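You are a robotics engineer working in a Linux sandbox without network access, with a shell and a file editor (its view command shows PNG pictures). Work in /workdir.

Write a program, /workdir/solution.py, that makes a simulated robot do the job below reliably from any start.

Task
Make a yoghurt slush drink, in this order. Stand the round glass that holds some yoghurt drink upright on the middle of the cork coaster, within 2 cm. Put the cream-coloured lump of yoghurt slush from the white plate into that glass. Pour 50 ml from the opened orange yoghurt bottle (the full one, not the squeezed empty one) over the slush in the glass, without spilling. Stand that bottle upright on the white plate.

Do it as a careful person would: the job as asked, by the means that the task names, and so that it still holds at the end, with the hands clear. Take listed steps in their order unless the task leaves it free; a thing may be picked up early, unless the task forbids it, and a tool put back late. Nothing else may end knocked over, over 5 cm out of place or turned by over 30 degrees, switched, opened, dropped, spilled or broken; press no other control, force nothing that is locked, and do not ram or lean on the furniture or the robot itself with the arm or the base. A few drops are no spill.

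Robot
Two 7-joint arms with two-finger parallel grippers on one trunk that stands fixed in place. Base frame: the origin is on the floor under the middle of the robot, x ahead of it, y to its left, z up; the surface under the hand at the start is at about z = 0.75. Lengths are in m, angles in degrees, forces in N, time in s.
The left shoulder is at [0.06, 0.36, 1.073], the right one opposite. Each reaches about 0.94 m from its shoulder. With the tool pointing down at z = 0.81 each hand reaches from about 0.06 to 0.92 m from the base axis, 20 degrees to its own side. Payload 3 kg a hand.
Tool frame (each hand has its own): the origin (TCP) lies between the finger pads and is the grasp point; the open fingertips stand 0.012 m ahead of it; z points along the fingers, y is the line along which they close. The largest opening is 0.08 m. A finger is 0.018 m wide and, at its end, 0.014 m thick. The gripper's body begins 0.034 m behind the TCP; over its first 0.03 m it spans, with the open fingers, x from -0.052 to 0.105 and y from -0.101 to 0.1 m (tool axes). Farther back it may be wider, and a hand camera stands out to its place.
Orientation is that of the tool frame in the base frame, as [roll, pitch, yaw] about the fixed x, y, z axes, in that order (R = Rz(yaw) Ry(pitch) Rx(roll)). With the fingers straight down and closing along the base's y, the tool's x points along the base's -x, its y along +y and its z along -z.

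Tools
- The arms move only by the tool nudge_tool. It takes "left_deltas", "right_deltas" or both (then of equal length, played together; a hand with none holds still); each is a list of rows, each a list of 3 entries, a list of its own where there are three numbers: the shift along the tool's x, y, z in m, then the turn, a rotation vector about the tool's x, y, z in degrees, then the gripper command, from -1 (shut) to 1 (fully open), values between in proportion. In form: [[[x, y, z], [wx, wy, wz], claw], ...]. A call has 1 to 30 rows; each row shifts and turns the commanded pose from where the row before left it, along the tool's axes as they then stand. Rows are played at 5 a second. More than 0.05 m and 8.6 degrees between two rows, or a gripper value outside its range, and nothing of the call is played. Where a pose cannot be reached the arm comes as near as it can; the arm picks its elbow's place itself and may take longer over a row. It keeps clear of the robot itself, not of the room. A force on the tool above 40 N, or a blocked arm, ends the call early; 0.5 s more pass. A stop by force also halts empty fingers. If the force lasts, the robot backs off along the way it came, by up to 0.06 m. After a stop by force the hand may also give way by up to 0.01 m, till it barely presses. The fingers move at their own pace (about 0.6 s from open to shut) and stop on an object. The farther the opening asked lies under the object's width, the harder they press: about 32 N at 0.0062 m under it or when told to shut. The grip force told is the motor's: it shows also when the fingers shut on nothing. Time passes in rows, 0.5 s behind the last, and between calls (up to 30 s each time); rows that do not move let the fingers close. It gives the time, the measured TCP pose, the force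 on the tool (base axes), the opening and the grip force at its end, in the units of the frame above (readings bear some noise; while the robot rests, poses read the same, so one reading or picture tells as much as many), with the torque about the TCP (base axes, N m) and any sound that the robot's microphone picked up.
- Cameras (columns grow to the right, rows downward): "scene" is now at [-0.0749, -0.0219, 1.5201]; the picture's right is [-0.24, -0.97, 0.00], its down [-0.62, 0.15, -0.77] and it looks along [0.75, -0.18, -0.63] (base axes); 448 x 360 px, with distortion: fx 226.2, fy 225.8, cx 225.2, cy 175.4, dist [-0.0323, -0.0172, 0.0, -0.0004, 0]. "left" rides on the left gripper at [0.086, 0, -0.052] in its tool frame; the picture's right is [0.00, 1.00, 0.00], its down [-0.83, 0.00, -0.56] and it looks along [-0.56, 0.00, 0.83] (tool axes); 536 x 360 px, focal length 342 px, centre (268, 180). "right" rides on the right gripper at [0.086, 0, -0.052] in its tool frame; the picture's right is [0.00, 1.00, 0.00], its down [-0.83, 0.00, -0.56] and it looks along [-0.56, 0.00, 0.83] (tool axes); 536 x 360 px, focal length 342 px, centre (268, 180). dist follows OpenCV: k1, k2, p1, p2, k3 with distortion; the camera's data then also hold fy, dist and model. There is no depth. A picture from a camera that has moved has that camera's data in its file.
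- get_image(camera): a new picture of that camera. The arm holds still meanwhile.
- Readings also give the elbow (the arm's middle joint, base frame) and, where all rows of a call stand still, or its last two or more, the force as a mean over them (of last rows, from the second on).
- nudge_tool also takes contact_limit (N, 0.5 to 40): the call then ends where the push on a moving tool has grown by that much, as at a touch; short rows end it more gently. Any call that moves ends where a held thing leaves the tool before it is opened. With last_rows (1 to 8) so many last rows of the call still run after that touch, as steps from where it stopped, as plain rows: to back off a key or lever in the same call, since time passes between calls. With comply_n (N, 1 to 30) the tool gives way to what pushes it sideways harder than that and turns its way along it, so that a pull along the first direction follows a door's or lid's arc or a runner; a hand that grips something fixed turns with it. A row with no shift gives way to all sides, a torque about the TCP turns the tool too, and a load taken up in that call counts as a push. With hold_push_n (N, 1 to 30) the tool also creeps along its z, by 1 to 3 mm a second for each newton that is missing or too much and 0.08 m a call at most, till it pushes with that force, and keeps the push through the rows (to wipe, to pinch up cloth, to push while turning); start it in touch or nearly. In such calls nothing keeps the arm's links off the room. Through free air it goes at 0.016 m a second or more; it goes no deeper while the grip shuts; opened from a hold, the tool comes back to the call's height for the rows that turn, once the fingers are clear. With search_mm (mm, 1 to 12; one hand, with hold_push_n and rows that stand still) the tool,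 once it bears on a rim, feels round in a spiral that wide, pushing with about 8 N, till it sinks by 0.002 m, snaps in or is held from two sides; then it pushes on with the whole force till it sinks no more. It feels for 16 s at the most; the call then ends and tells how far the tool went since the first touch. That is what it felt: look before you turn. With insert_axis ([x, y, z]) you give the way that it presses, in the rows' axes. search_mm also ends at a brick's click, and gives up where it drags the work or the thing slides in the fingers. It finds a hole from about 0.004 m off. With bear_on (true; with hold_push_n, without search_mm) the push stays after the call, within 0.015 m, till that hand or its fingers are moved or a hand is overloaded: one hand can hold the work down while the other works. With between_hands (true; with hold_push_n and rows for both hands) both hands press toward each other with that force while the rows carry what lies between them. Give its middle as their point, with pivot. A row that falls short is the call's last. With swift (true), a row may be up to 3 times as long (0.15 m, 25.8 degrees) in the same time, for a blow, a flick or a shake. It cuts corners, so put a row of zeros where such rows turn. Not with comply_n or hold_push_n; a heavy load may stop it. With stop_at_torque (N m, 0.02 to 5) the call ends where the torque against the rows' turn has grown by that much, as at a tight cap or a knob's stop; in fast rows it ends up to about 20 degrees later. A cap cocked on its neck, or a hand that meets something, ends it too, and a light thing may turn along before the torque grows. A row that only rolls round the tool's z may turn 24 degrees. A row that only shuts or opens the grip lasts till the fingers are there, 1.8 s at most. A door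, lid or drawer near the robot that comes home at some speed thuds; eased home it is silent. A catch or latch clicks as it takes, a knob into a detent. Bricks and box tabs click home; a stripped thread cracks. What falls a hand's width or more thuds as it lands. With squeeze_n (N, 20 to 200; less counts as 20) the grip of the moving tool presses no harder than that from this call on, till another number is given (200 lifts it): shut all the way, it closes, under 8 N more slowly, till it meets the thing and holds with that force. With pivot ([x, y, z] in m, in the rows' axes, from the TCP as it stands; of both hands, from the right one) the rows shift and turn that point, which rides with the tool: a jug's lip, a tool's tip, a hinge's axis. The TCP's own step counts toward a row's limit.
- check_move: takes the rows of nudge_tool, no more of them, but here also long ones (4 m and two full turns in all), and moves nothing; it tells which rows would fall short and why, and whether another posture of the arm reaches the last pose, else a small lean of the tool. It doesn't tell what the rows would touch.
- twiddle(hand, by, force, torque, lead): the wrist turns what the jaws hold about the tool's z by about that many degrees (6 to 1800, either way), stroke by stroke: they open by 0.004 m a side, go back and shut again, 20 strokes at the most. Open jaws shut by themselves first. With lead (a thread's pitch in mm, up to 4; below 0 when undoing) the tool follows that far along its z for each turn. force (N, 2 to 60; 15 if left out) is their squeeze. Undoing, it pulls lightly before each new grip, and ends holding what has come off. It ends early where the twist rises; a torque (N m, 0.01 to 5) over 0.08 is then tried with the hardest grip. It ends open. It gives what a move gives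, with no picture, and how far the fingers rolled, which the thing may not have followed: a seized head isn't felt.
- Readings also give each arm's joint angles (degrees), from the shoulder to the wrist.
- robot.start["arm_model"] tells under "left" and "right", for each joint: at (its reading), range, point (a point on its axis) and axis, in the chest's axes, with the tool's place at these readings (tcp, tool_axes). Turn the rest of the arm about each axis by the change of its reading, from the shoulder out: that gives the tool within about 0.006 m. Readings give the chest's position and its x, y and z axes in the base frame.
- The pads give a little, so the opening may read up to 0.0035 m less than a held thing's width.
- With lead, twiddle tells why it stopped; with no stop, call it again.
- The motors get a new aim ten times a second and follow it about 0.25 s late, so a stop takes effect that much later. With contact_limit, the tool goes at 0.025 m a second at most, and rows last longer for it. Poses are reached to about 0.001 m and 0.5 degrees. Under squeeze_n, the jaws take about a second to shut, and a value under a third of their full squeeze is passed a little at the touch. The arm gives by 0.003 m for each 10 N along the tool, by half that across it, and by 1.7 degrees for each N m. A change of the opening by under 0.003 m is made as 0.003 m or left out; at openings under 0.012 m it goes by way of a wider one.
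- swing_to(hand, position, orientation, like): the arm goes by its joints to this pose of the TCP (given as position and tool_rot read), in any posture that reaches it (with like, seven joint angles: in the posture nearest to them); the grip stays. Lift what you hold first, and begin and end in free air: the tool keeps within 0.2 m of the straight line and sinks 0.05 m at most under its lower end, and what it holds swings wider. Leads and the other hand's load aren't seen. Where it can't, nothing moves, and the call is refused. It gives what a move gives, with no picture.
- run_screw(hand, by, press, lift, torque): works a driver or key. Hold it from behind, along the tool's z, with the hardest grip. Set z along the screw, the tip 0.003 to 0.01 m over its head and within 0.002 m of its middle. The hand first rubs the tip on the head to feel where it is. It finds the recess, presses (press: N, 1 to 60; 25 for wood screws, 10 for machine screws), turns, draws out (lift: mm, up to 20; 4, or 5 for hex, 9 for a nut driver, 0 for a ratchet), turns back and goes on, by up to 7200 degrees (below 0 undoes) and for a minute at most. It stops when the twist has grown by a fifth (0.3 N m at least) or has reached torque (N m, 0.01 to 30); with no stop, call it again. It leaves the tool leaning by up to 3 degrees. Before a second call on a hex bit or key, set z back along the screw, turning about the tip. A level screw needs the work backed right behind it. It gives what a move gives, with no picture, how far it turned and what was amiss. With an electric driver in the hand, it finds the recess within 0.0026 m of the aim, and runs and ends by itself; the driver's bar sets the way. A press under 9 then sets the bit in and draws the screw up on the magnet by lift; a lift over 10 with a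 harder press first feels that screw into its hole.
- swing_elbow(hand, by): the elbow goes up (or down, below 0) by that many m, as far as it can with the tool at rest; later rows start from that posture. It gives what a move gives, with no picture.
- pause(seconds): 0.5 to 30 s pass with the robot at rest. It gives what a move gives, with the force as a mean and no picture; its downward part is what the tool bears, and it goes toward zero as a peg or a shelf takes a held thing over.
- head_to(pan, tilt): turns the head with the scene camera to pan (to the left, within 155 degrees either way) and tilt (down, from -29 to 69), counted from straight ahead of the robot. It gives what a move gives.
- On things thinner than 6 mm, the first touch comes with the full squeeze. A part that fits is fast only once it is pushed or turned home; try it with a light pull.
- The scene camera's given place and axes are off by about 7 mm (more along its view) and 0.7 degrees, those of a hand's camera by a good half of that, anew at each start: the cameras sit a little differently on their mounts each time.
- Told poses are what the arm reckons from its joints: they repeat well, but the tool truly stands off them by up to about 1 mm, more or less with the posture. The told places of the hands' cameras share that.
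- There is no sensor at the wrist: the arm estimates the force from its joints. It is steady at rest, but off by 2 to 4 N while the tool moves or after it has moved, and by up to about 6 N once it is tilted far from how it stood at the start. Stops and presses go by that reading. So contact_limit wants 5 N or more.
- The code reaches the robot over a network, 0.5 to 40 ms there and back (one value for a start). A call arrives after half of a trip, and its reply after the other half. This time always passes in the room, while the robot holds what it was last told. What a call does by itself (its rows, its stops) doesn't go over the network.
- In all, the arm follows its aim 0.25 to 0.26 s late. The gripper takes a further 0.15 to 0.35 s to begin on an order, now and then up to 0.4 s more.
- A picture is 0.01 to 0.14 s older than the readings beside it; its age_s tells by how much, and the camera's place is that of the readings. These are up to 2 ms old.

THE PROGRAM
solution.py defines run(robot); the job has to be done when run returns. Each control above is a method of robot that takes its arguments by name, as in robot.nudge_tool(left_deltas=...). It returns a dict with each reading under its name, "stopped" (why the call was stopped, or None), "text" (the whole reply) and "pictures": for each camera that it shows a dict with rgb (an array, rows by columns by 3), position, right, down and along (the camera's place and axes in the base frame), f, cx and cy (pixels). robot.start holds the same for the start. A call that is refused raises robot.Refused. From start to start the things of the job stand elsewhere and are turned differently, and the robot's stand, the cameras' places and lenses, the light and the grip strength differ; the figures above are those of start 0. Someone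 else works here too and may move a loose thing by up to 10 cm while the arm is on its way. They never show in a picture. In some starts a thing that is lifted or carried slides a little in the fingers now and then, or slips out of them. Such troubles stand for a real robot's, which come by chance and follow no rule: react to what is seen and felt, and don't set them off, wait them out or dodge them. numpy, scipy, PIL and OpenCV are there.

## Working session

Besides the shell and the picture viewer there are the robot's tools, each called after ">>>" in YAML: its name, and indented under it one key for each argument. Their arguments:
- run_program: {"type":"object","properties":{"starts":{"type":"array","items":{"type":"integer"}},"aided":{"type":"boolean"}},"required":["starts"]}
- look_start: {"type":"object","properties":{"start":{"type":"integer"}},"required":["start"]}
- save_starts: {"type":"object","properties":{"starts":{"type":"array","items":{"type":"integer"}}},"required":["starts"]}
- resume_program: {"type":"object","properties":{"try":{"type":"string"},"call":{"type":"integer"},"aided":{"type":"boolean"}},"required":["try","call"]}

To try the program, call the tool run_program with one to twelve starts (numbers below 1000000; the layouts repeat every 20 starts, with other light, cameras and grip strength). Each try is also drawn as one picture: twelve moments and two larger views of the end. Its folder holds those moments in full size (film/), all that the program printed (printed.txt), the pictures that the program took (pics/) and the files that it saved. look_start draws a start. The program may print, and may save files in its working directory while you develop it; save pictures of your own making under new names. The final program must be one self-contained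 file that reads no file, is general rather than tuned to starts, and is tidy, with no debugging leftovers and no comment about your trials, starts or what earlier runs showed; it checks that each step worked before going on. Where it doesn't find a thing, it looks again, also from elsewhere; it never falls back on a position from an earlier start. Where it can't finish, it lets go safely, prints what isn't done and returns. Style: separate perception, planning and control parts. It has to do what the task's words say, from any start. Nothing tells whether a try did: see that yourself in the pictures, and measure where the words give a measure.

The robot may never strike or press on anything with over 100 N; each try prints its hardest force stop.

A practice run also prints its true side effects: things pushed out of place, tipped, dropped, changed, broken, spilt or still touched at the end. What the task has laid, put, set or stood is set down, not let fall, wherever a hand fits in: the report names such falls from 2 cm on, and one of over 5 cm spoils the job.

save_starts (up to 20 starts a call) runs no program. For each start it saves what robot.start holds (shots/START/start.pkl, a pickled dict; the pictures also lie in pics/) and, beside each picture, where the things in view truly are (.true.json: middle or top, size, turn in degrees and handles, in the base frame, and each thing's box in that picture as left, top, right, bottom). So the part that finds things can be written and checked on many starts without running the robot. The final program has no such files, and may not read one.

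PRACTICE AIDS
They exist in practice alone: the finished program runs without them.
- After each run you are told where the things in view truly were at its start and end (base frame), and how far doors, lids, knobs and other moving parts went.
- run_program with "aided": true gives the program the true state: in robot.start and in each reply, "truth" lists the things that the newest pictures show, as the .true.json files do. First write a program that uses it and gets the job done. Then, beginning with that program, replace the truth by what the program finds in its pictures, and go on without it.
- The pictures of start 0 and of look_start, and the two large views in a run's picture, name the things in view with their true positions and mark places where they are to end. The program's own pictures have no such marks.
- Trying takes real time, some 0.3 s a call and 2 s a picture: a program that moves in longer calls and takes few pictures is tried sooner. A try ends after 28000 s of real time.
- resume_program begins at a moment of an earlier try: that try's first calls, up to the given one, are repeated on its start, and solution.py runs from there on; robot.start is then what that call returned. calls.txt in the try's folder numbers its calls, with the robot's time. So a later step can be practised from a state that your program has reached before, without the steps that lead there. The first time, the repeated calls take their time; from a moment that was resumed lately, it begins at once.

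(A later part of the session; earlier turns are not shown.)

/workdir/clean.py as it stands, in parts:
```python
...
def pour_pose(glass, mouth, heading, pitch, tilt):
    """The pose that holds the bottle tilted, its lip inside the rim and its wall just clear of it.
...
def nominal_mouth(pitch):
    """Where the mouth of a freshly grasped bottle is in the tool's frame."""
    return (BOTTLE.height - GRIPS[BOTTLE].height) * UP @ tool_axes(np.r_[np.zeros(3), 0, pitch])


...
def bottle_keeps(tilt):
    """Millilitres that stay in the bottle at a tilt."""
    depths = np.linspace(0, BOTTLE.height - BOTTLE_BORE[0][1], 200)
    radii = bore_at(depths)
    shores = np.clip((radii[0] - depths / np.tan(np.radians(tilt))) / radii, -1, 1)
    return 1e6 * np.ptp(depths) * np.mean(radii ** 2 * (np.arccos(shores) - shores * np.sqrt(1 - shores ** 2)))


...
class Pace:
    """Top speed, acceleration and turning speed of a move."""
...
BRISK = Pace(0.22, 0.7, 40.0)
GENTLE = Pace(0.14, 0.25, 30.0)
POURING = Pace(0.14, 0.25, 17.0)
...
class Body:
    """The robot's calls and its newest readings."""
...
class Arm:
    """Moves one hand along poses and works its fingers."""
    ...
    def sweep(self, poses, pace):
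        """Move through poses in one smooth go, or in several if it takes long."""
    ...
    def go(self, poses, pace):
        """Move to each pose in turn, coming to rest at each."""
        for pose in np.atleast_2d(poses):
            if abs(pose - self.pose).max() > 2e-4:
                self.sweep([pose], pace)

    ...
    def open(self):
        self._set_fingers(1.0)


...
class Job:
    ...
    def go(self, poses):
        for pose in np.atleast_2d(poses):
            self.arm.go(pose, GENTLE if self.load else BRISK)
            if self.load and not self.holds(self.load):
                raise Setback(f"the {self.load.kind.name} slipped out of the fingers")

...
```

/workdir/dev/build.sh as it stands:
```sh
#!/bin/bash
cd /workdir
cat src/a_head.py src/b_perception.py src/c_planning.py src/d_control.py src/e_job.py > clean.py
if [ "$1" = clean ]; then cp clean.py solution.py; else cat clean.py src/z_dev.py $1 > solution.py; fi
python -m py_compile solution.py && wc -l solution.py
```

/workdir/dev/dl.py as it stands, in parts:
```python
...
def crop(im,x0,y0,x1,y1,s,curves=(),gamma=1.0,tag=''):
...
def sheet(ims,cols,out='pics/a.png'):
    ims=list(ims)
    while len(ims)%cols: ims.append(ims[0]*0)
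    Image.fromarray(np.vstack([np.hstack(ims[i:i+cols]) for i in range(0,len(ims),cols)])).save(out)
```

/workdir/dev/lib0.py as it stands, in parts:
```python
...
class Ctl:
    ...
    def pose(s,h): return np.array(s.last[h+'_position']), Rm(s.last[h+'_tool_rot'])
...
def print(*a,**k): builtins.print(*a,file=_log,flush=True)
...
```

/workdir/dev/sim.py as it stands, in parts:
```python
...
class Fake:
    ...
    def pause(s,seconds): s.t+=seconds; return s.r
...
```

View /workdir/pics/a.png

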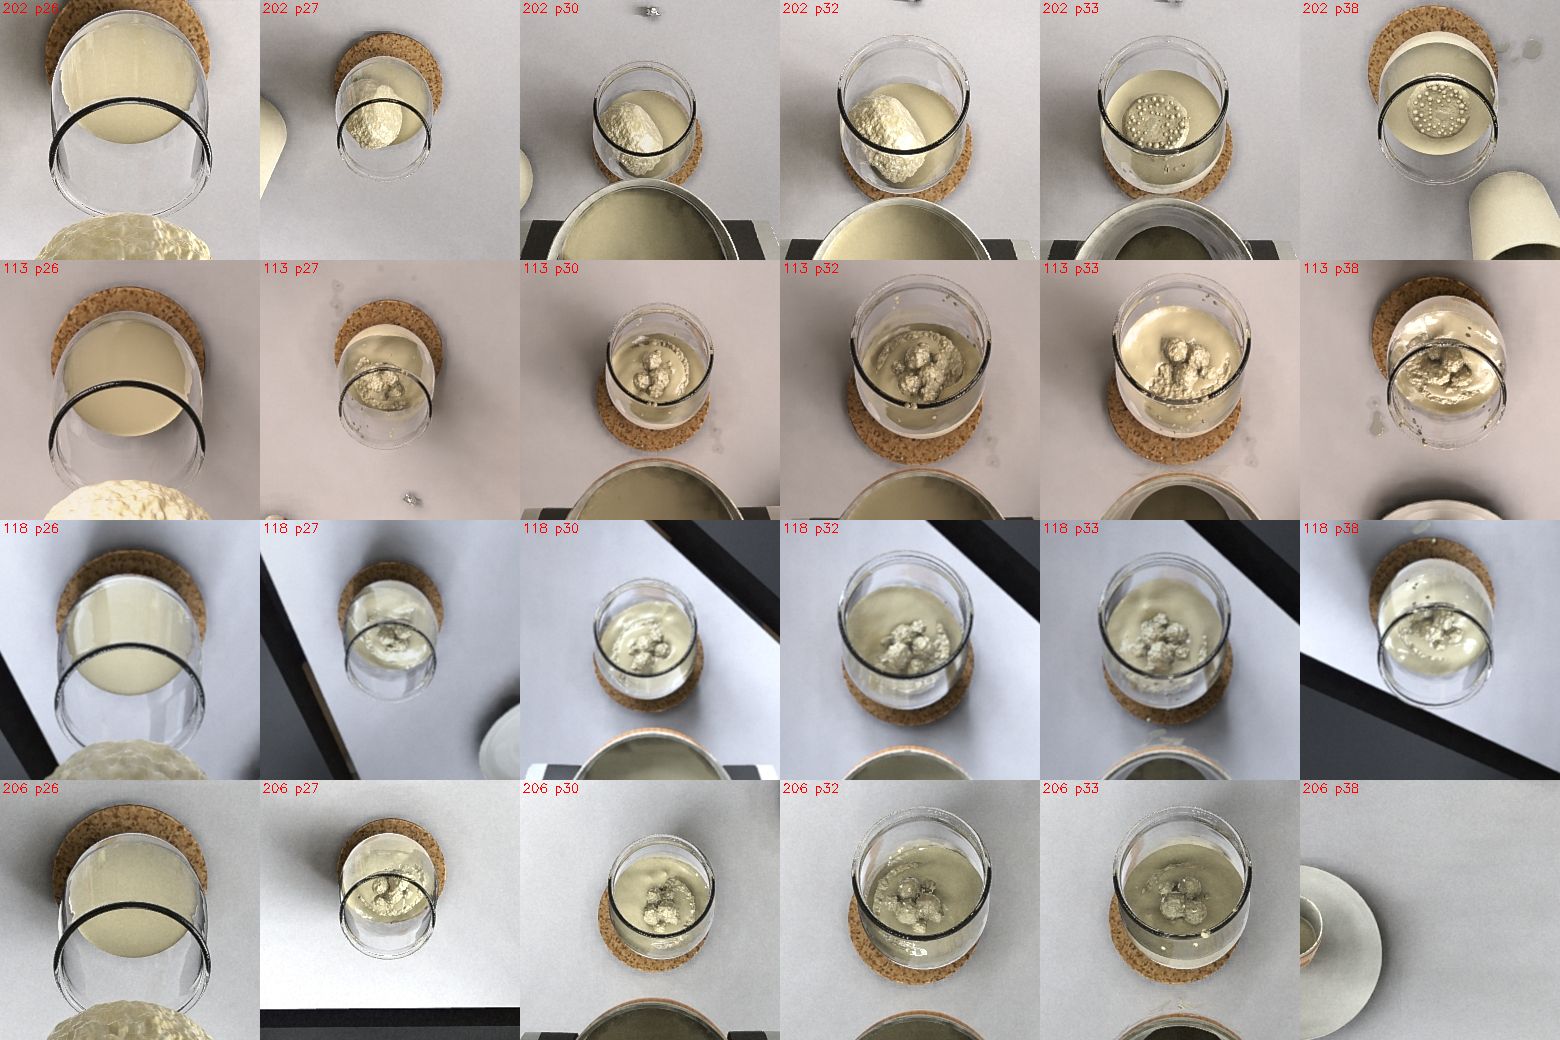

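```bash
cd /workdir; cat > dev/x_w1.py <<'E'

def run(robot):
    body = Body(robot); L, R = Arm(body, 'left'), Arm(body, 'right'); R.claw = -1.0
    g = np.array([0.565, 0.094, 0.756]); m = nominal_mouth(38) + np.array([0.139, -0.994, 1.801]) / 1e3
    R.pose[3] = 0
    L.go([[0.5, 0.3, 1.15, 90, 100], [0.52, 0.265, 0.97, 90, 115]], BRISK)
    n = [0]
    def pic(tag):
        n[0] += 1; cv2.imwrite(f'v{n[0]:02d}_{tag}.png', robot.get_image(camera='left')['pictures']['left']['rgb'][..., ::-1])
    def poses(a, b): return [pour_pose(g, m, 0, 38, t) for t in np.linspace(a, b, 30)]
    pic('0')
    R.sweep(poses(0, 18), GENTLE); pic('18')
    R.sweep(poses(18, 66.5), POURING); pic('66')
    body.pause(0.8); pic('66b'); body.pause(1.2); pic('66c')
    R.sweep(poses(66.5, 0), GENTLE); pic('up')
    body.pause(1); pic('up1'); body.pause(2); pic('up3')
E
dev/build.sh dev/x_w1.py
```

```text
1528 solution.py
```

>>> resume_program:
  try: "runs/032_start202"
  call: 102

```text
start 202: the program ran to its end; ended at 185 s after 17 calls; force stops 0; side effects: yoghurt open is still touched; picture: runs/033_start202/film.png
truly, at the start (base frame, m): round glass middle [0.802, -0.159, 0.796], turned -90.0 degrees; coaster middle [0.565, 0.09, 0.753], turned -61.0 degrees; lump of yoghurt slush middle [0.44, -0.23, 0.777], turned -90.0 degrees; opened yoghurt bottle middle [0.706, -0.084, 0.799], turned 86.0 degrees; side plate middle [0.44, -0.23, 0.76], turned -90.0 degrees; lid middle [0.685, 0.45, 0.981], turned -78.0 degrees; syrup pump middle [0.868, 0.195, 0.959], slid to -0.0 (shut 0.0, open 0.013); mug middle [0.52, 0.245, 0.797], turned 110.0 degrees; tall glass middle [0.54, 0.35, 0.825], turned -90.0 degrees; paper straw middle [0.522, 0.431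, 0.858], turned -84.0 degrees; paper straw middle [0.535, 0.435, 0.858], turned -50.0 degrees; paper straw middle [0.547, 0.449, 0.858], turned -26.0 degrees; green ice cream ball middle [0.581, -0.388, 0.779], turned -50.0 degrees; paper straw middle [0.55, 0.457, 0.858], turned -14.0 degrees; blue ice cream ball middle [0.563, -0.42, 0.779], turned -10.0 degrees; green ice cream ball middle [0.618, -0.388, 0.779], turned -90.0 degrees
truly, at the end (base frame, m): round glass middle [0.562, 0.093, 0.802], turned -61.0 degrees; coaster middle [0.565, 0.09, 0.753], turned -61.0 degrees; lump of yoghurt slush middle [0.559, 0.098, 0.782], turned 138.0 degrees; opened yoghurt bottle middle [0.475, 0.092, 0.875], turned 101.0 degrees; side plate middle [0.44, -0.23, 0.76], turned -90.0 degrees; mug middle [0.52, 0.245, 0.797], turned 110.0 degrees; tall glass middle [0.54, 0.35, 0.825], turned -90.0 degrees; paper straw middle [0.522, 0.431, 0.858], turned -84.0 degrees; paper straw middle [0.535, 0.435, 0.858], turned -50.0 degrees; paper straw middle [0.547, 0.449, 0.858], turned -26.0 degrees; paper straw middle [0.55, 0.457, 0.858], turned -14.0 degrees; paper straw middle [0.548, 0.471, 0.858], turned 15.0 degrees; paper straw middle [0.495, 0.48, 0.858], turned 145.0 degrees; paper straw middle [0.542, 0.482, 0.858], turned 48.0 degrees; pint glass middle [0.519, 0.461, 0.825], turned -90.0 degrees; milk carton middle [0.685, 0.45, 0.866], turned -78.0 degrees
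truly, parts that move: syrup pump slides from 0 (shut) to 13 (open) mm: -0 at the start, -0 to -0 on the way, -0 at the end; cold key of the frother slides from 0 (shut) to 2 (open) mm: -0 at the start, -0 to -0 on the way, -0 at the end
```

```bash
cd /workdir; cat > dev/vs.py <<'E'
from dl import *
ims=[crop(np.array(Image.open(f).convert('RGB')),90,0,490,360,1,tag=f.split('/')[-2][:3]+os.path.basename(f)[:-4]) for r in sys.argv[1:] for f in sorted(glob.glob(r+'/v*.png'))]
sheet(ims,4)
E
python dev/vs.py runs/033_start202
```

```text
(no output)
```

View /workdir/pics/a.png

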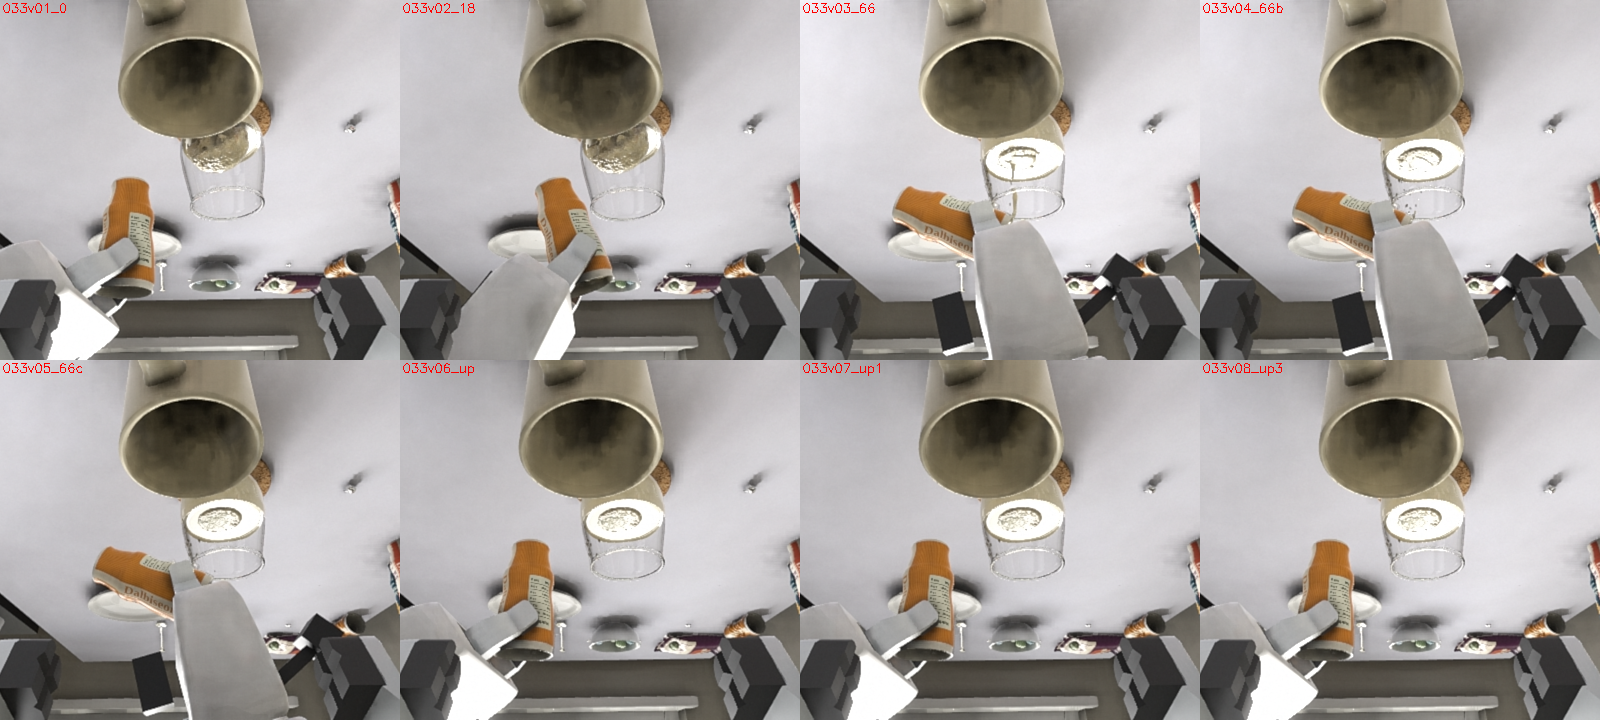

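```bash
cd /workdir; sed -i 's/L.go(\[\[0.5, 0.3, 1.15, 90, 100\], \[0.52, 0.265, 0.97, 90, 115\]\], BRISK)/L.go([[0.55, 0.27, 1.15, 70, 100], [0.585, 0.235, 0.93, 62, 103]], BRISK)/' dev/x_w1.py; dev/build.sh dev/x_w1.py
```

```text
1528 solution.py
```

>>> resume_program:
  try: "runs/032_start202"
  call: 102

```text
start 202: the program ran to its end; ended at 186 s after 17 calls; force stops 0; side effects: yoghurt open is still touched; picture: runs/034_start202/film.png
truly, at the start (base frame, m): round glass middle [0.802, -0.159, 0.796], turned -90.0 degrees; coaster middle [0.565, 0.09, 0.753], turned -61.0 degrees; lump of yoghurt slush middle [0.44, -0.23, 0.777], turned -90.0 degrees; opened yoghurt bottle middle [0.706, -0.084, 0.799], turned 86.0 degrees; side plate middle [0.44, -0.23, 0.76], turned -90.0 degrees; lid middle [0.685, 0.45, 0.981], turned -78.0 degrees; syrup pump middle [0.868, 0.195, 0.959], slid to -0.0 (shut 0.0, open 0.013); mug middle [0.52, 0.245, 0.797], turned 110.0 degrees; tall glass middle [0.54, 0.35, 0.825], turned -90.0 degrees; paper straw middle [0.522, 0.431, 0.858], turned -84.0 degrees; paper straw middle [0.535, 0.435, 0.858], turned -50.0 degrees; paper straw middle [0.547, 0.449, 0.858], turned -26.0 degrees; green ice cream ball middle [0.581, -0.388, 0.779], turned -50.0 degrees; paper straw middle [0.55, 0.457, 0.858], turned -14.0 degrees; blue ice cream ball middle [0.563, -0.42, 0.779], turned -10.0 degrees; green ice cream ball middle [0.618, -0.388, 0.779], turned -90.0 degrees
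truly, at the end (base frame, m): round glass middle [0.562, 0.093, 0.802], turned -61.0 degrees; coaster middle [0.565, 0.09, 0.753], turned -61.0 degrees; lump of yoghurt slush middle [0.559, 0.098, 0.783], turned 142.0 degrees; opened yoghurt bottle middle [0.474, 0.094, 0.875], turned 101.0 degrees; side plate middle [0.44, -0.23, 0.76], turned -90.0 degrees; mug middle [0.52, 0.245, 0.797], turned 110.0 degrees; tall glass middle [0.54, 0.35, 0.825], turned -90.0 degrees; paper straw middle [0.522, 0.431, 0.858], turned -84.0 degrees; paper straw middle [0.535, 0.435, 0.858], turned -50.0 degrees; paper straw middle [0.547, 0.449, 0.858], turned -26.0 degrees; paper straw middle [0.55, 0.457, 0.858], turned -14.0 degrees; lid middle [0.685, 0.45, 0.981], turned -78.0 degrees; milk carton middle [0.685, 0.45, 0.866], turned -78.0 degrees; paper straw middle [0.548, 0.471, 0.858], turned 15.0 degrees; crumpled foil lid middle [0.701, 0.082, 0.753], turned -38.0 degrees; paper straw middle [0.542, 0.482, 0.858], turned 48.0 degrees
truly, parts that move: syrup pump slides from 0 (shut) to 13 (open) mm: -0 at the start, -0 to -0 on the way, -0 at the end
```

```bash
cd /workdir; python dev/vs.py runs/034_start202
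```

```text
(no output)
```

View /workdir/pics/a.png

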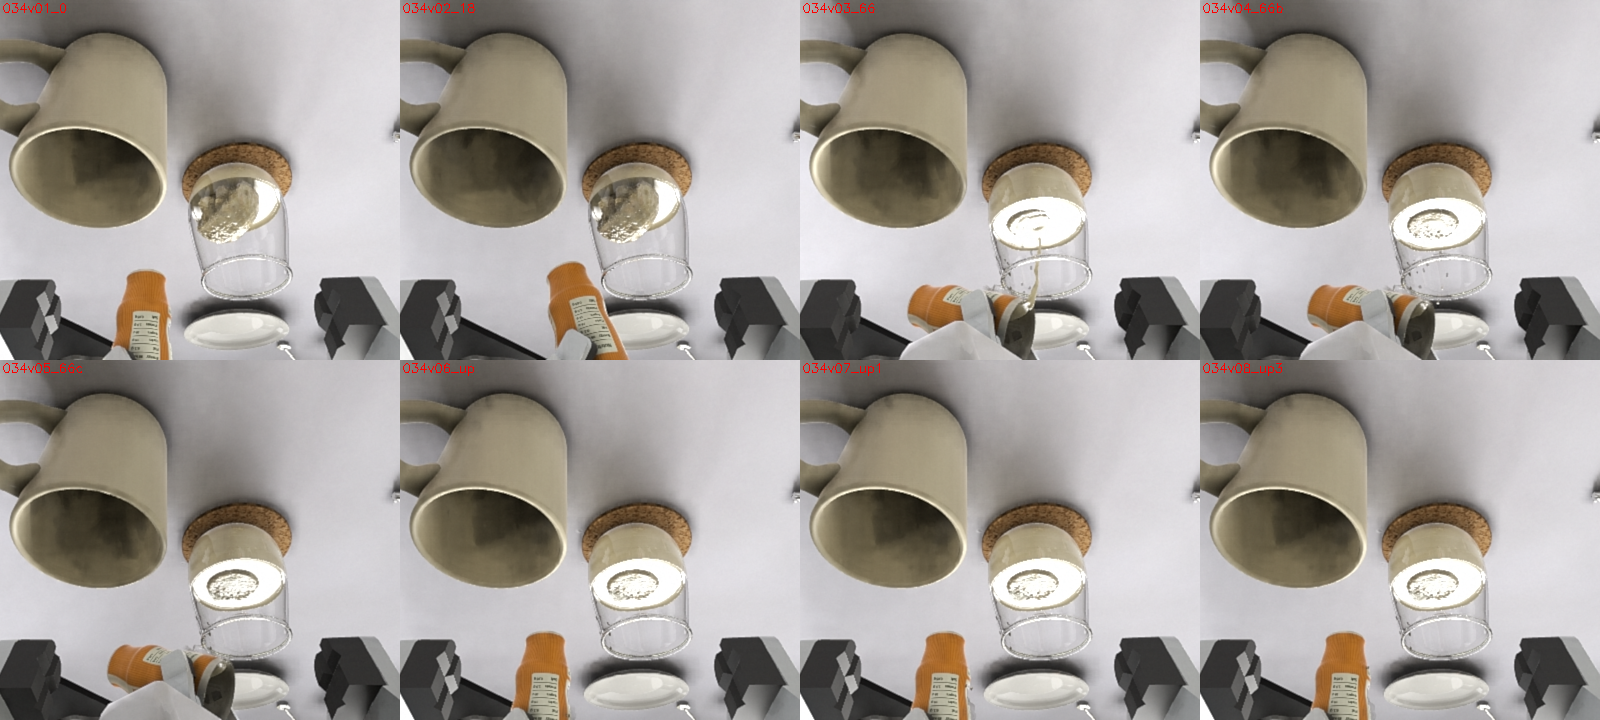

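```bash
cd /workdir; cat > dev/vz.py <<'E'
from dl import *
ims=[crop(np.array(Image.open(f).convert('RGB')),180,130,390,360,2,gamma=1.6,tag=f.split('/')[-2][:3]+os.path.basename(f)[:-4]) for r in sys.argv[1:] for f in sorted(glob.glob(r+'/v*.png'))]
sheet(ims,4)
E
python dev/vz.py runs/034_start202
```

```text
(no output)
```

View /workdir/pics/a.png

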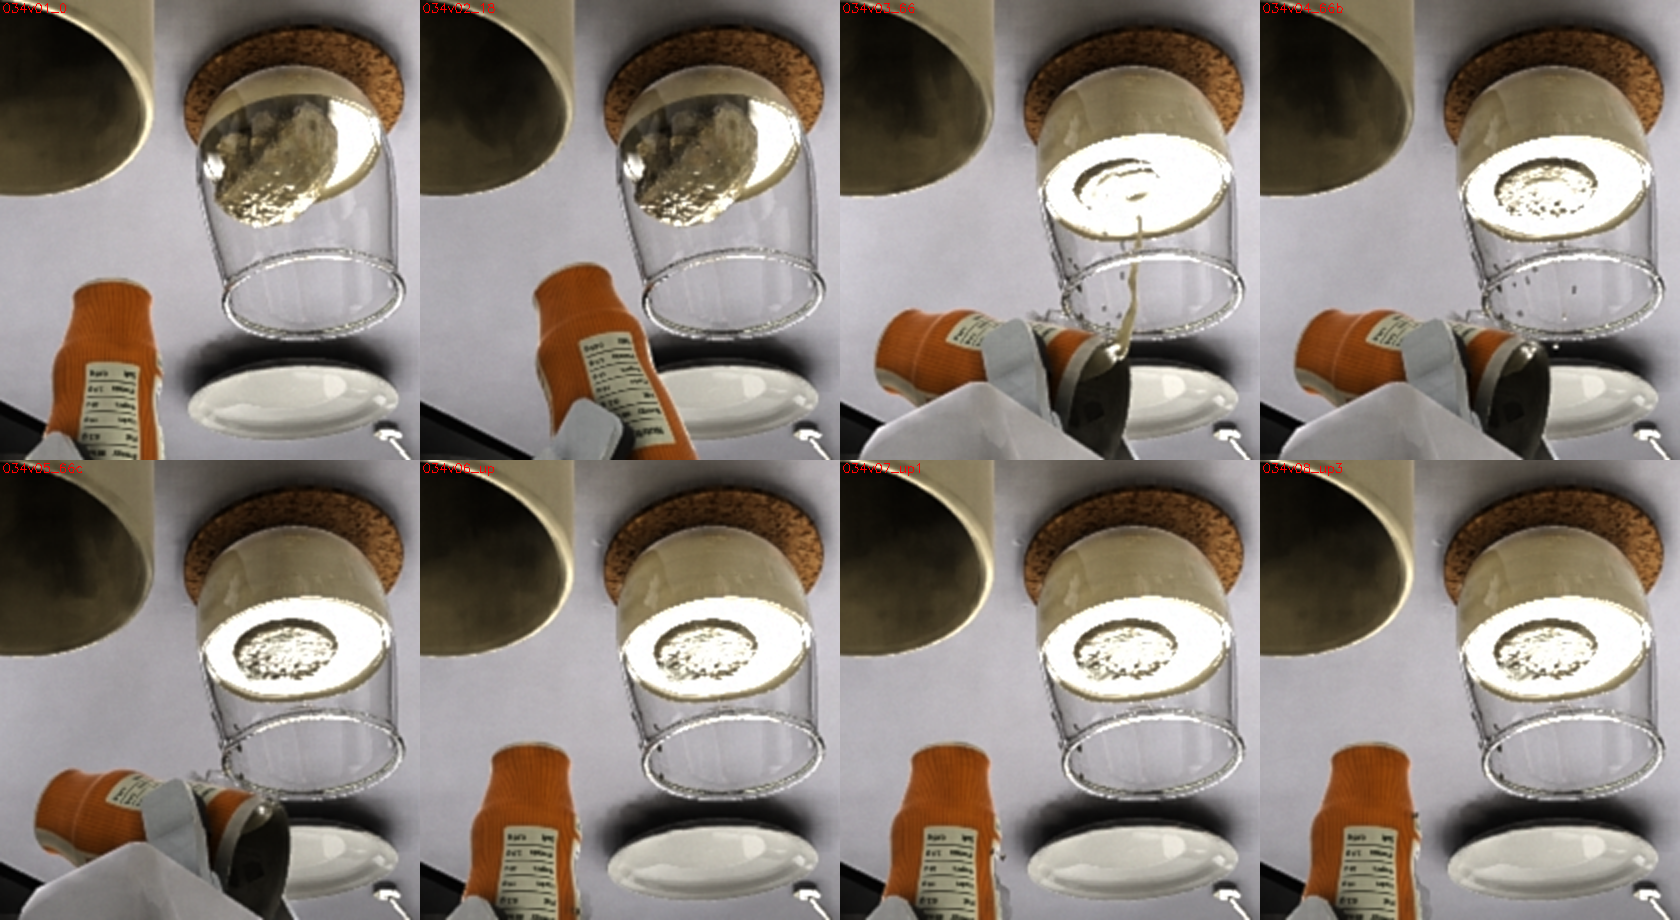

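```bash
cd /workdir; cat > dev/x_w2.py <<'E'

def run(robot):
    body = Body(robot); R = Arm(body, 'right'); R.claw = -1.0
    m = nominal_mouth(38) + np.array([0.139, -0.994, 1.801]) / 1e3
    g = np.array([0.52, -0.06, 0.70])
    R.pose[3] = 0
    def pic(tag): cv2.imwrite(f'v_{tag}.png', robot.get_image(camera='right')['pictures']['right']['rgb'][..., ::-1])
    def poses(a, b): return [pour_pose(g, m, 0, 38, t) for t in np.linspace(a, b, 30)]
    R.go(poses(0, 1)[0], GENTLE)
    R.sweep(poses(0, 18), GENTLE); R.sweep(poses(18, TOP), POURING); body.pause(2.5); R.sweep(poses(TOP, 0), GENTLE)
    print(bottle_keeps(66.5) - bottle_keeps(TOP))
    R.go(np.r_[0.42, -0.06, 0.95, 0, 45], GENTLE); body.pause(2); pic('a')
TOP = 68.5
E
dev/build.sh dev/x_w2.py
```

```text
1525 solution.py
```

>>> resume_program:
  try: "runs/032_start202"
  call: 108

```text
start 202: the program ran to its end; ended at 198 s after 8 calls; force stops 0; side effects: spilled 5 ml or g; yoghurt open is still touched; something was spilt; picture: runs/035_start202/film.png
truly, at the start (base frame, m): round glass middle [0.802, -0.159, 0.796], turned -90.0 degrees; coaster middle [0.565, 0.09, 0.753], turned -61.0 degrees; lump of yoghurt slush middle [0.44, -0.23, 0.777], turned -90.0 degrees; opened yoghurt bottle middle [0.706, -0.084, 0.799], turned 86.0 degrees; side plate middle [0.44, -0.23, 0.76], turned -90.0 degrees; lid middle [0.685, 0.45, 0.981], turned -78.0 degrees; syrup pump middle [0.868, 0.195, 0.959], slid to -0.0 (shut 0.0, open 0.013); mug middle [0.52, 0.245, 0.797], turned 110.0 degrees; tall glass middle [0.54, 0.35, 0.825], turned -90.0 degrees; paper straw middle [0.522, 0.431, 0.858], turned -84.0 degrees; paper straw middle [0.535, 0.435, 0.858], turned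 -50.0 degrees; paper straw middle [0.547, 0.449, 0.858], turned -26.0 degrees; green ice cream ball middle [0.581, -0.388, 0.779], turned -50.0 degrees; paper straw middle [0.55, 0.457, 0.858], turned -14.0 degrees; blue ice cream ball middle [0.563, -0.42, 0.779], turned -10.0 degrees; green ice cream ball middle [0.618, -0.388, 0.779], turned -90.0 degrees
truly, at the end (base frame, m): round glass middle [0.562, 0.093, 0.802], turned -61.0 degrees; coaster middle [0.565, 0.09, 0.753], turned -61.0 degrees; lump of yoghurt slush middle [0.563, 0.098, 0.783], turned 139.0 degrees; opened yoghurt bottle middle [0.413, -0.06, 0.92], turned 101.0 degrees; side plate middle [0.44, -0.23, 0.76], turned -90.0 degrees; mug middle [0.52, 0.245, 0.797], turned 110.0 degrees; paper straw middle [0.495, 0.48, 0.858], turned 145.0 degrees; paper straw middle [0.502, 0.486, 0.858], turned 134.0 degrees; paper straw middle [0.542, 0.482, 0.858], turned 48.0 degrees; paper straw middle [0.548, 0.471, 0.858], turned 15.0 degrees; paper straw middle [0.522, 0.431, 0.858], turned -84.0 degrees; paper straw middle [0.535, 0.435, 0.858], turned -50.0 degrees; paper straw middle [0.55, 0.457, 0.858], turned -14.0 degrees; paper straw middle [0.547, 0.449, 0.858], turned -26.0 degrees; lid middle [0.685, 0.45, 0.981], turned -78.0 degrees; paper straw middle [0.542, 0.441, 0.858], turned -37.0 degrees
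truly, parts that move: syrup pump slides from 0 (shut) to 13 (open) mm: -0 at the start, -0 to -0 on the way, -0 at the end
5.171240436735786
```

View /workdir/runs/035_start202/v_a.png

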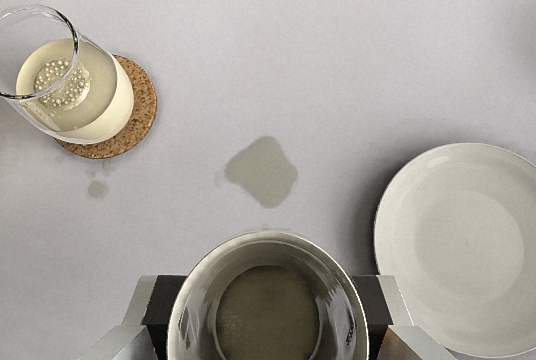

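```bash
cd /workdir; sed -i 's/^TOP = .*/TOP = 67.4/' dev/x_w2.py; dev/build.sh dev/x_w2.py
```

```text
1525 solution.py
```

>>> resume_program:
  try: "runs/032_start202"
  call: 108

```text
start 202: the program ran to its end; ended at 198 s after 8 calls; force stops 0; side effects: yoghurt open is still touched; picture: runs/036_start202/film.png
truly, at the start (base frame, m): round glass middle [0.802, -0.159, 0.796], turned -90.0 degrees; coaster middle [0.565, 0.09, 0.753], turned -61.0 degrees; lump of yoghurt slush middle [0.44, -0.23, 0.777], turned -90.0 degrees; opened yoghurt bottle middle [0.706, -0.084, 0.799], turned 86.0 degrees; side plate middle [0.44, -0.23, 0.76], turned -90.0 degrees; lid middle [0.685, 0.45, 0.981], turned -78.0 degrees; syrup pump middle [0.868, 0.195, 0.959], slid to -0.0 (shut 0.0, open 0.013); mug middle [0.52, 0.245, 0.797], turned 110.0 degrees; tall glass middle [0.54, 0.35, 0.825], turned -90.0 degrees; paper straw middle [0.522, 0.431, 0.858], turned -84.0 degrees; paper straw middle [0.535, 0.435, 0.858], turned -50.0 degrees; paper straw middle [0.547, 0.449, 0.858], turned -26.0 degrees; green ice cream ball middle [0.581, -0.388, 0.779], turned -50.0 degrees; paper straw middle [0.55, 0.457, 0.858], turned -14.0 degrees; blue ice cream ball middle [0.563, -0.42, 0.779], turned -10.0 degrees; green ice cream ball middle [0.618, -0.388, 0.779], turned -90.0 degrees
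truly, at the end (base frame, m): round glass middle [0.562, 0.093, 0.802], turned -61.0 degrees; coaster middle [0.565, 0.09, 0.753], turned -61.0 degrees; lump of yoghurt slush middle [0.563, 0.098, 0.783], turned 139.0 degrees; opened yoghurt bottle middle [0.414, -0.06, 0.921], turned 101.0 degrees; side plate middle [0.44, -0.23, 0.76], turned -90.0 degrees; mug middle [0.52, 0.245, 0.797], turned 110.0 degrees; paper straw middle [0.495, 0.48, 0.858], turned 145.0 degrees; paper straw middle [0.502, 0.486, 0.858], turned 134.0 degrees; paper straw middle [0.542, 0.482, 0.858], turned 48.0 degrees; paper straw middle [0.548, 0.471, 0.858], turned 15.0 degrees; paper straw middle [0.522, 0.431, 0.858], turned -84.0 degrees; paper straw middle [0.535, 0.435, 0.858], turned -50.0 degrees; paper straw middle [0.55, 0.457, 0.858], turned -14.0 degrees; paper straw middle [0.547, 0.449, 0.858], turned -26.0 degrees; lid middle [0.685, 0.45, 0.981], turned -78.0 degrees; paper straw middle [0.542, 0.441, 0.858], turned -37.0 degrees
truly, parts that move: syrup pump slides from 0 (shut) to 13 (open) mm: -0 at the start, -0 to -0 on the way, -0 at the end
2.2616282364027356
```

View /workdir/runs/036_start202/v_a.png

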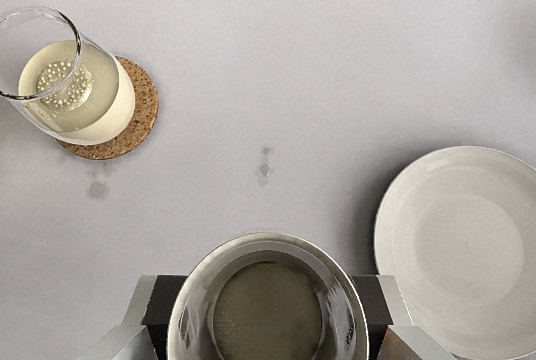

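```bash
cd /workdir; sed -i 's/^TOP = .*/TOP = 68.0/' dev/x_w2.py; dev/build.sh dev/x_w2.py
```

```text
1525 solution.py
```

>>> resume_program:
  try: "runs/032_start202"
  call: 108

```text
start 202: the program ran to its end; ended at 198 s after 8 calls; force stops 0; side effects: yoghurt open is still touched; picture: runs/037_start202/film.png
truly, at the start (base frame, m): round glass middle [0.802, -0.159, 0.796], turned -90.0 degrees; coaster middle [0.565, 0.09, 0.753], turned -61.0 degrees; lump of yoghurt slush middle [0.44, -0.23, 0.777], turned -90.0 degrees; opened yoghurt bottle middle [0.706, -0.084, 0.799], turned 86.0 degrees; side plate middle [0.44, -0.23, 0.76], turned -90.0 degrees; lid middle [0.685, 0.45, 0.981], turned -78.0 degrees; syrup pump middle [0.868, 0.195, 0.959], slid to -0.0 (shut 0.0, open 0.013); mug middle [0.52, 0.245, 0.797], turned 110.0 degrees; tall glass middle [0.54, 0.35, 0.825], turned -90.0 degrees; paper straw middle [0.522, 0.431, 0.858], turned -84.0 degrees; paper straw middle [0.535, 0.435, 0.858], turned -50.0 degrees; paper straw middle [0.547, 0.449, 0.858], turned -26.0 degrees; green ice cream ball middle [0.581, -0.388, 0.779], turned -50.0 degrees; paper straw middle [0.55, 0.457, 0.858], turned -14.0 degrees; blue ice cream ball middle [0.563, -0.42, 0.779], turned -10.0 degrees; green ice cream ball middle [0.618, -0.388, 0.779], turned -90.0 degrees
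truly, at the end (base frame, m): round glass middle [0.562, 0.093, 0.802], turned -61.0 degrees; coaster middle [0.565, 0.09, 0.753], turned -61.0 degrees; lump of yoghurt slush middle [0.563, 0.098, 0.783], turned 139.0 degrees; opened yoghurt bottle middle [0.414, -0.06, 0.92], turned 101.0 degrees; side plate middle [0.44, -0.23, 0.76], turned -90.0 degrees; mug middle [0.52, 0.245, 0.797], turned 110.0 degrees; paper straw middle [0.495, 0.48, 0.858], turned 145.0 degrees; paper straw middle [0.502, 0.486, 0.858], turned 134.0 degrees; paper straw middle [0.542, 0.482, 0.858], turned 48.0 degrees; paper straw middle [0.548, 0.471, 0.858], turned 15.0 degrees; paper straw middle [0.522, 0.431, 0.858], turned -84.0 degrees; paper straw middle [0.535, 0.435, 0.858], turned -50.0 degrees; paper straw middle [0.55, 0.457, 0.858], turned -14.0 degrees; paper straw middle [0.547, 0.449, 0.858], turned -26.0 degrees; lid middle [0.685, 0.45, 0.981], turned -78.0 degrees; paper straw middle [0.542, 0.441, 0.858], turned -37.0 degrees
truly, parts that move: syrup pump slides from 0 (shut) to 13 (open) mm: -0 at the start, -0 to -0 on the way, -0 at the end
3.8280882636381364
```

View /workdir/runs/037_start202/v_a.png

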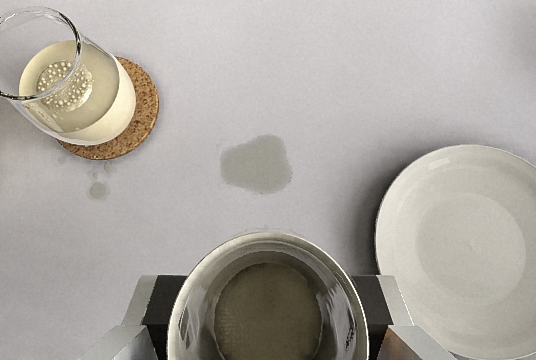

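```bash
cd /workdir; cat > dev/x_w3.py <<'E'

def run(robot):
    body = Body(robot); L, R = Arm(body, 'left'), Arm(body, 'right'); R.claw = -1.0
    g = np.array([0.565, 0.094, 0.756]); m = nominal_mouth(38) + np.array([0.139, -0.994, 1.801]) / 1e3
    R.pose[3] = 0
    L.go([[0.58, 0.27, 1.15, 70, 100], [0.605, 0.225, 0.915, 54, 113]], BRISK)
    n = [0]
    def pic(tag):
        n[0] += 1; cv2.imwrite(f'v{n[0]:02d}_{tag}.png', robot.get_image(camera='left')['pictures']['left']['rgb'][..., ::-1])
    def poses(a, b): return [pour_pose(g, m, 0, 38, t) for t in np.linspace(a, b, 30)]
    R.sweep(poses(0, 18), GENTLE); last = 18
    for t in (23, 27, 31, 35, 39, 43, 48, 53, 58, 62, 65):
        R.sweep(poses(last, t), Pace(0.14, 0.25, 8.0)); pic(f'{t}'); last = t
    R.sweep(poses(last, 0), GENTLE); body.pause(1); pic('up')
E
dev/build.sh dev/x_w3.py; sed -i 's/180,130,390,360,2/150,60,390,340,2/' dev/vz.py; sed -i 's/,2,gamma/,1.65,gamma/' dev/vz.py
```

```text
1526 solution.py
```

>>> resume_program:
  try: "runs/032_start202"
  call: 102

```text
start 202: the program ran to its end; ended at 190 s after 28 calls; force stops 0; side effects: yoghurt open is still touched; picture: runs/038_start202/film.png
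truly, at the start (base frame, m): round glass middle [0.802, -0.159, 0.796], turned -90.0 degrees; coaster middle [0.565, 0.09, 0.753], turned -61.0 degrees; lump of yoghurt slush middle [0.44, -0.23, 0.777], turned -90.0 degrees; opened yoghurt bottle middle [0.706, -0.084, 0.799], turned 86.0 degrees; side plate middle [0.44, -0.23, 0.76], turned -90.0 degrees; lid middle [0.685, 0.45, 0.981], turned -78.0 degrees; syrup pump middle [0.868, 0.195, 0.959], slid to -0.0 (shut 0.0, open 0.013); mug middle [0.52, 0.245, 0.797], turned 110.0 degrees; tall glass middle [0.54, 0.35, 0.825], turned -90.0 degrees; paper straw middle [0.522, 0.431, 0.858], turned -84.0 degrees; paper straw middle [0.535, 0.435, 0.858], turned -50.0 degrees; paper straw middle [0.547, 0.449, 0.858], turned -26.0 degrees; green ice cream ball middle [0.581, -0.388, 0.779], turned -50.0 degrees; paper straw middle [0.55, 0.457, 0.858], turned -14.0 degrees; blue ice cream ball middle [0.563, -0.42, 0.779], turned -10.0 degrees; green ice cream ball middle [0.618, -0.388, 0.779], turned -90.0 degrees
truly, at the end (base frame, m): round glass middle [0.562, 0.093, 0.802], turned -61.0 degrees; coaster middle [0.565, 0.09, 0.753], turned -61.0 degrees; lump of yoghurt slush middle [0.559, 0.09, 0.783], turned 135.0 degrees; opened yoghurt bottle middle [0.474, 0.093, 0.875], turned 101.0 degrees; side plate middle [0.44, -0.23, 0.76], turned -90.0 degrees; mug middle [0.52, 0.245, 0.797], turned 110.0 degrees; tall glass middle [0.54, 0.35, 0.825], turned -90.0 degrees; paper straw middle [0.535, 0.435, 0.858], turned -50.0 degrees; paper straw middle [0.522, 0.431, 0.858], turned -84.0 degrees; crumpled foil lid middle [0.701, 0.082, 0.753], turned -38.0 degrees; paper straw middle [0.547, 0.449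, 0.858], turned -26.0 degrees; milk carton middle [0.685, 0.45, 0.866], turned -78.0 degrees; paper straw middle [0.55, 0.457, 0.858], turned -14.0 degrees; paper straw middle [0.548, 0.471, 0.858], turned 15.0 degrees; syrup pump middle [0.868, 0.195, 0.959], slid to -0.0 (shut 0.0, open 0.013); pint glass middle [0.519, 0.461, 0.825], turned -90.0 degrees
truly, parts that move: syrup pump slides from 0 (shut) to 13 (open) mm: -0 at the start, -0 to -0 on the way, -0 at the end; cold key of the frother slides from 0 (shut) to 2 (open) mm: -0 at the start, -0 to -0 on the way, -0 at the end
```

```bash
cd /workdir; python dev/vz.py runs/038_start202
```

```text
(no output)
```

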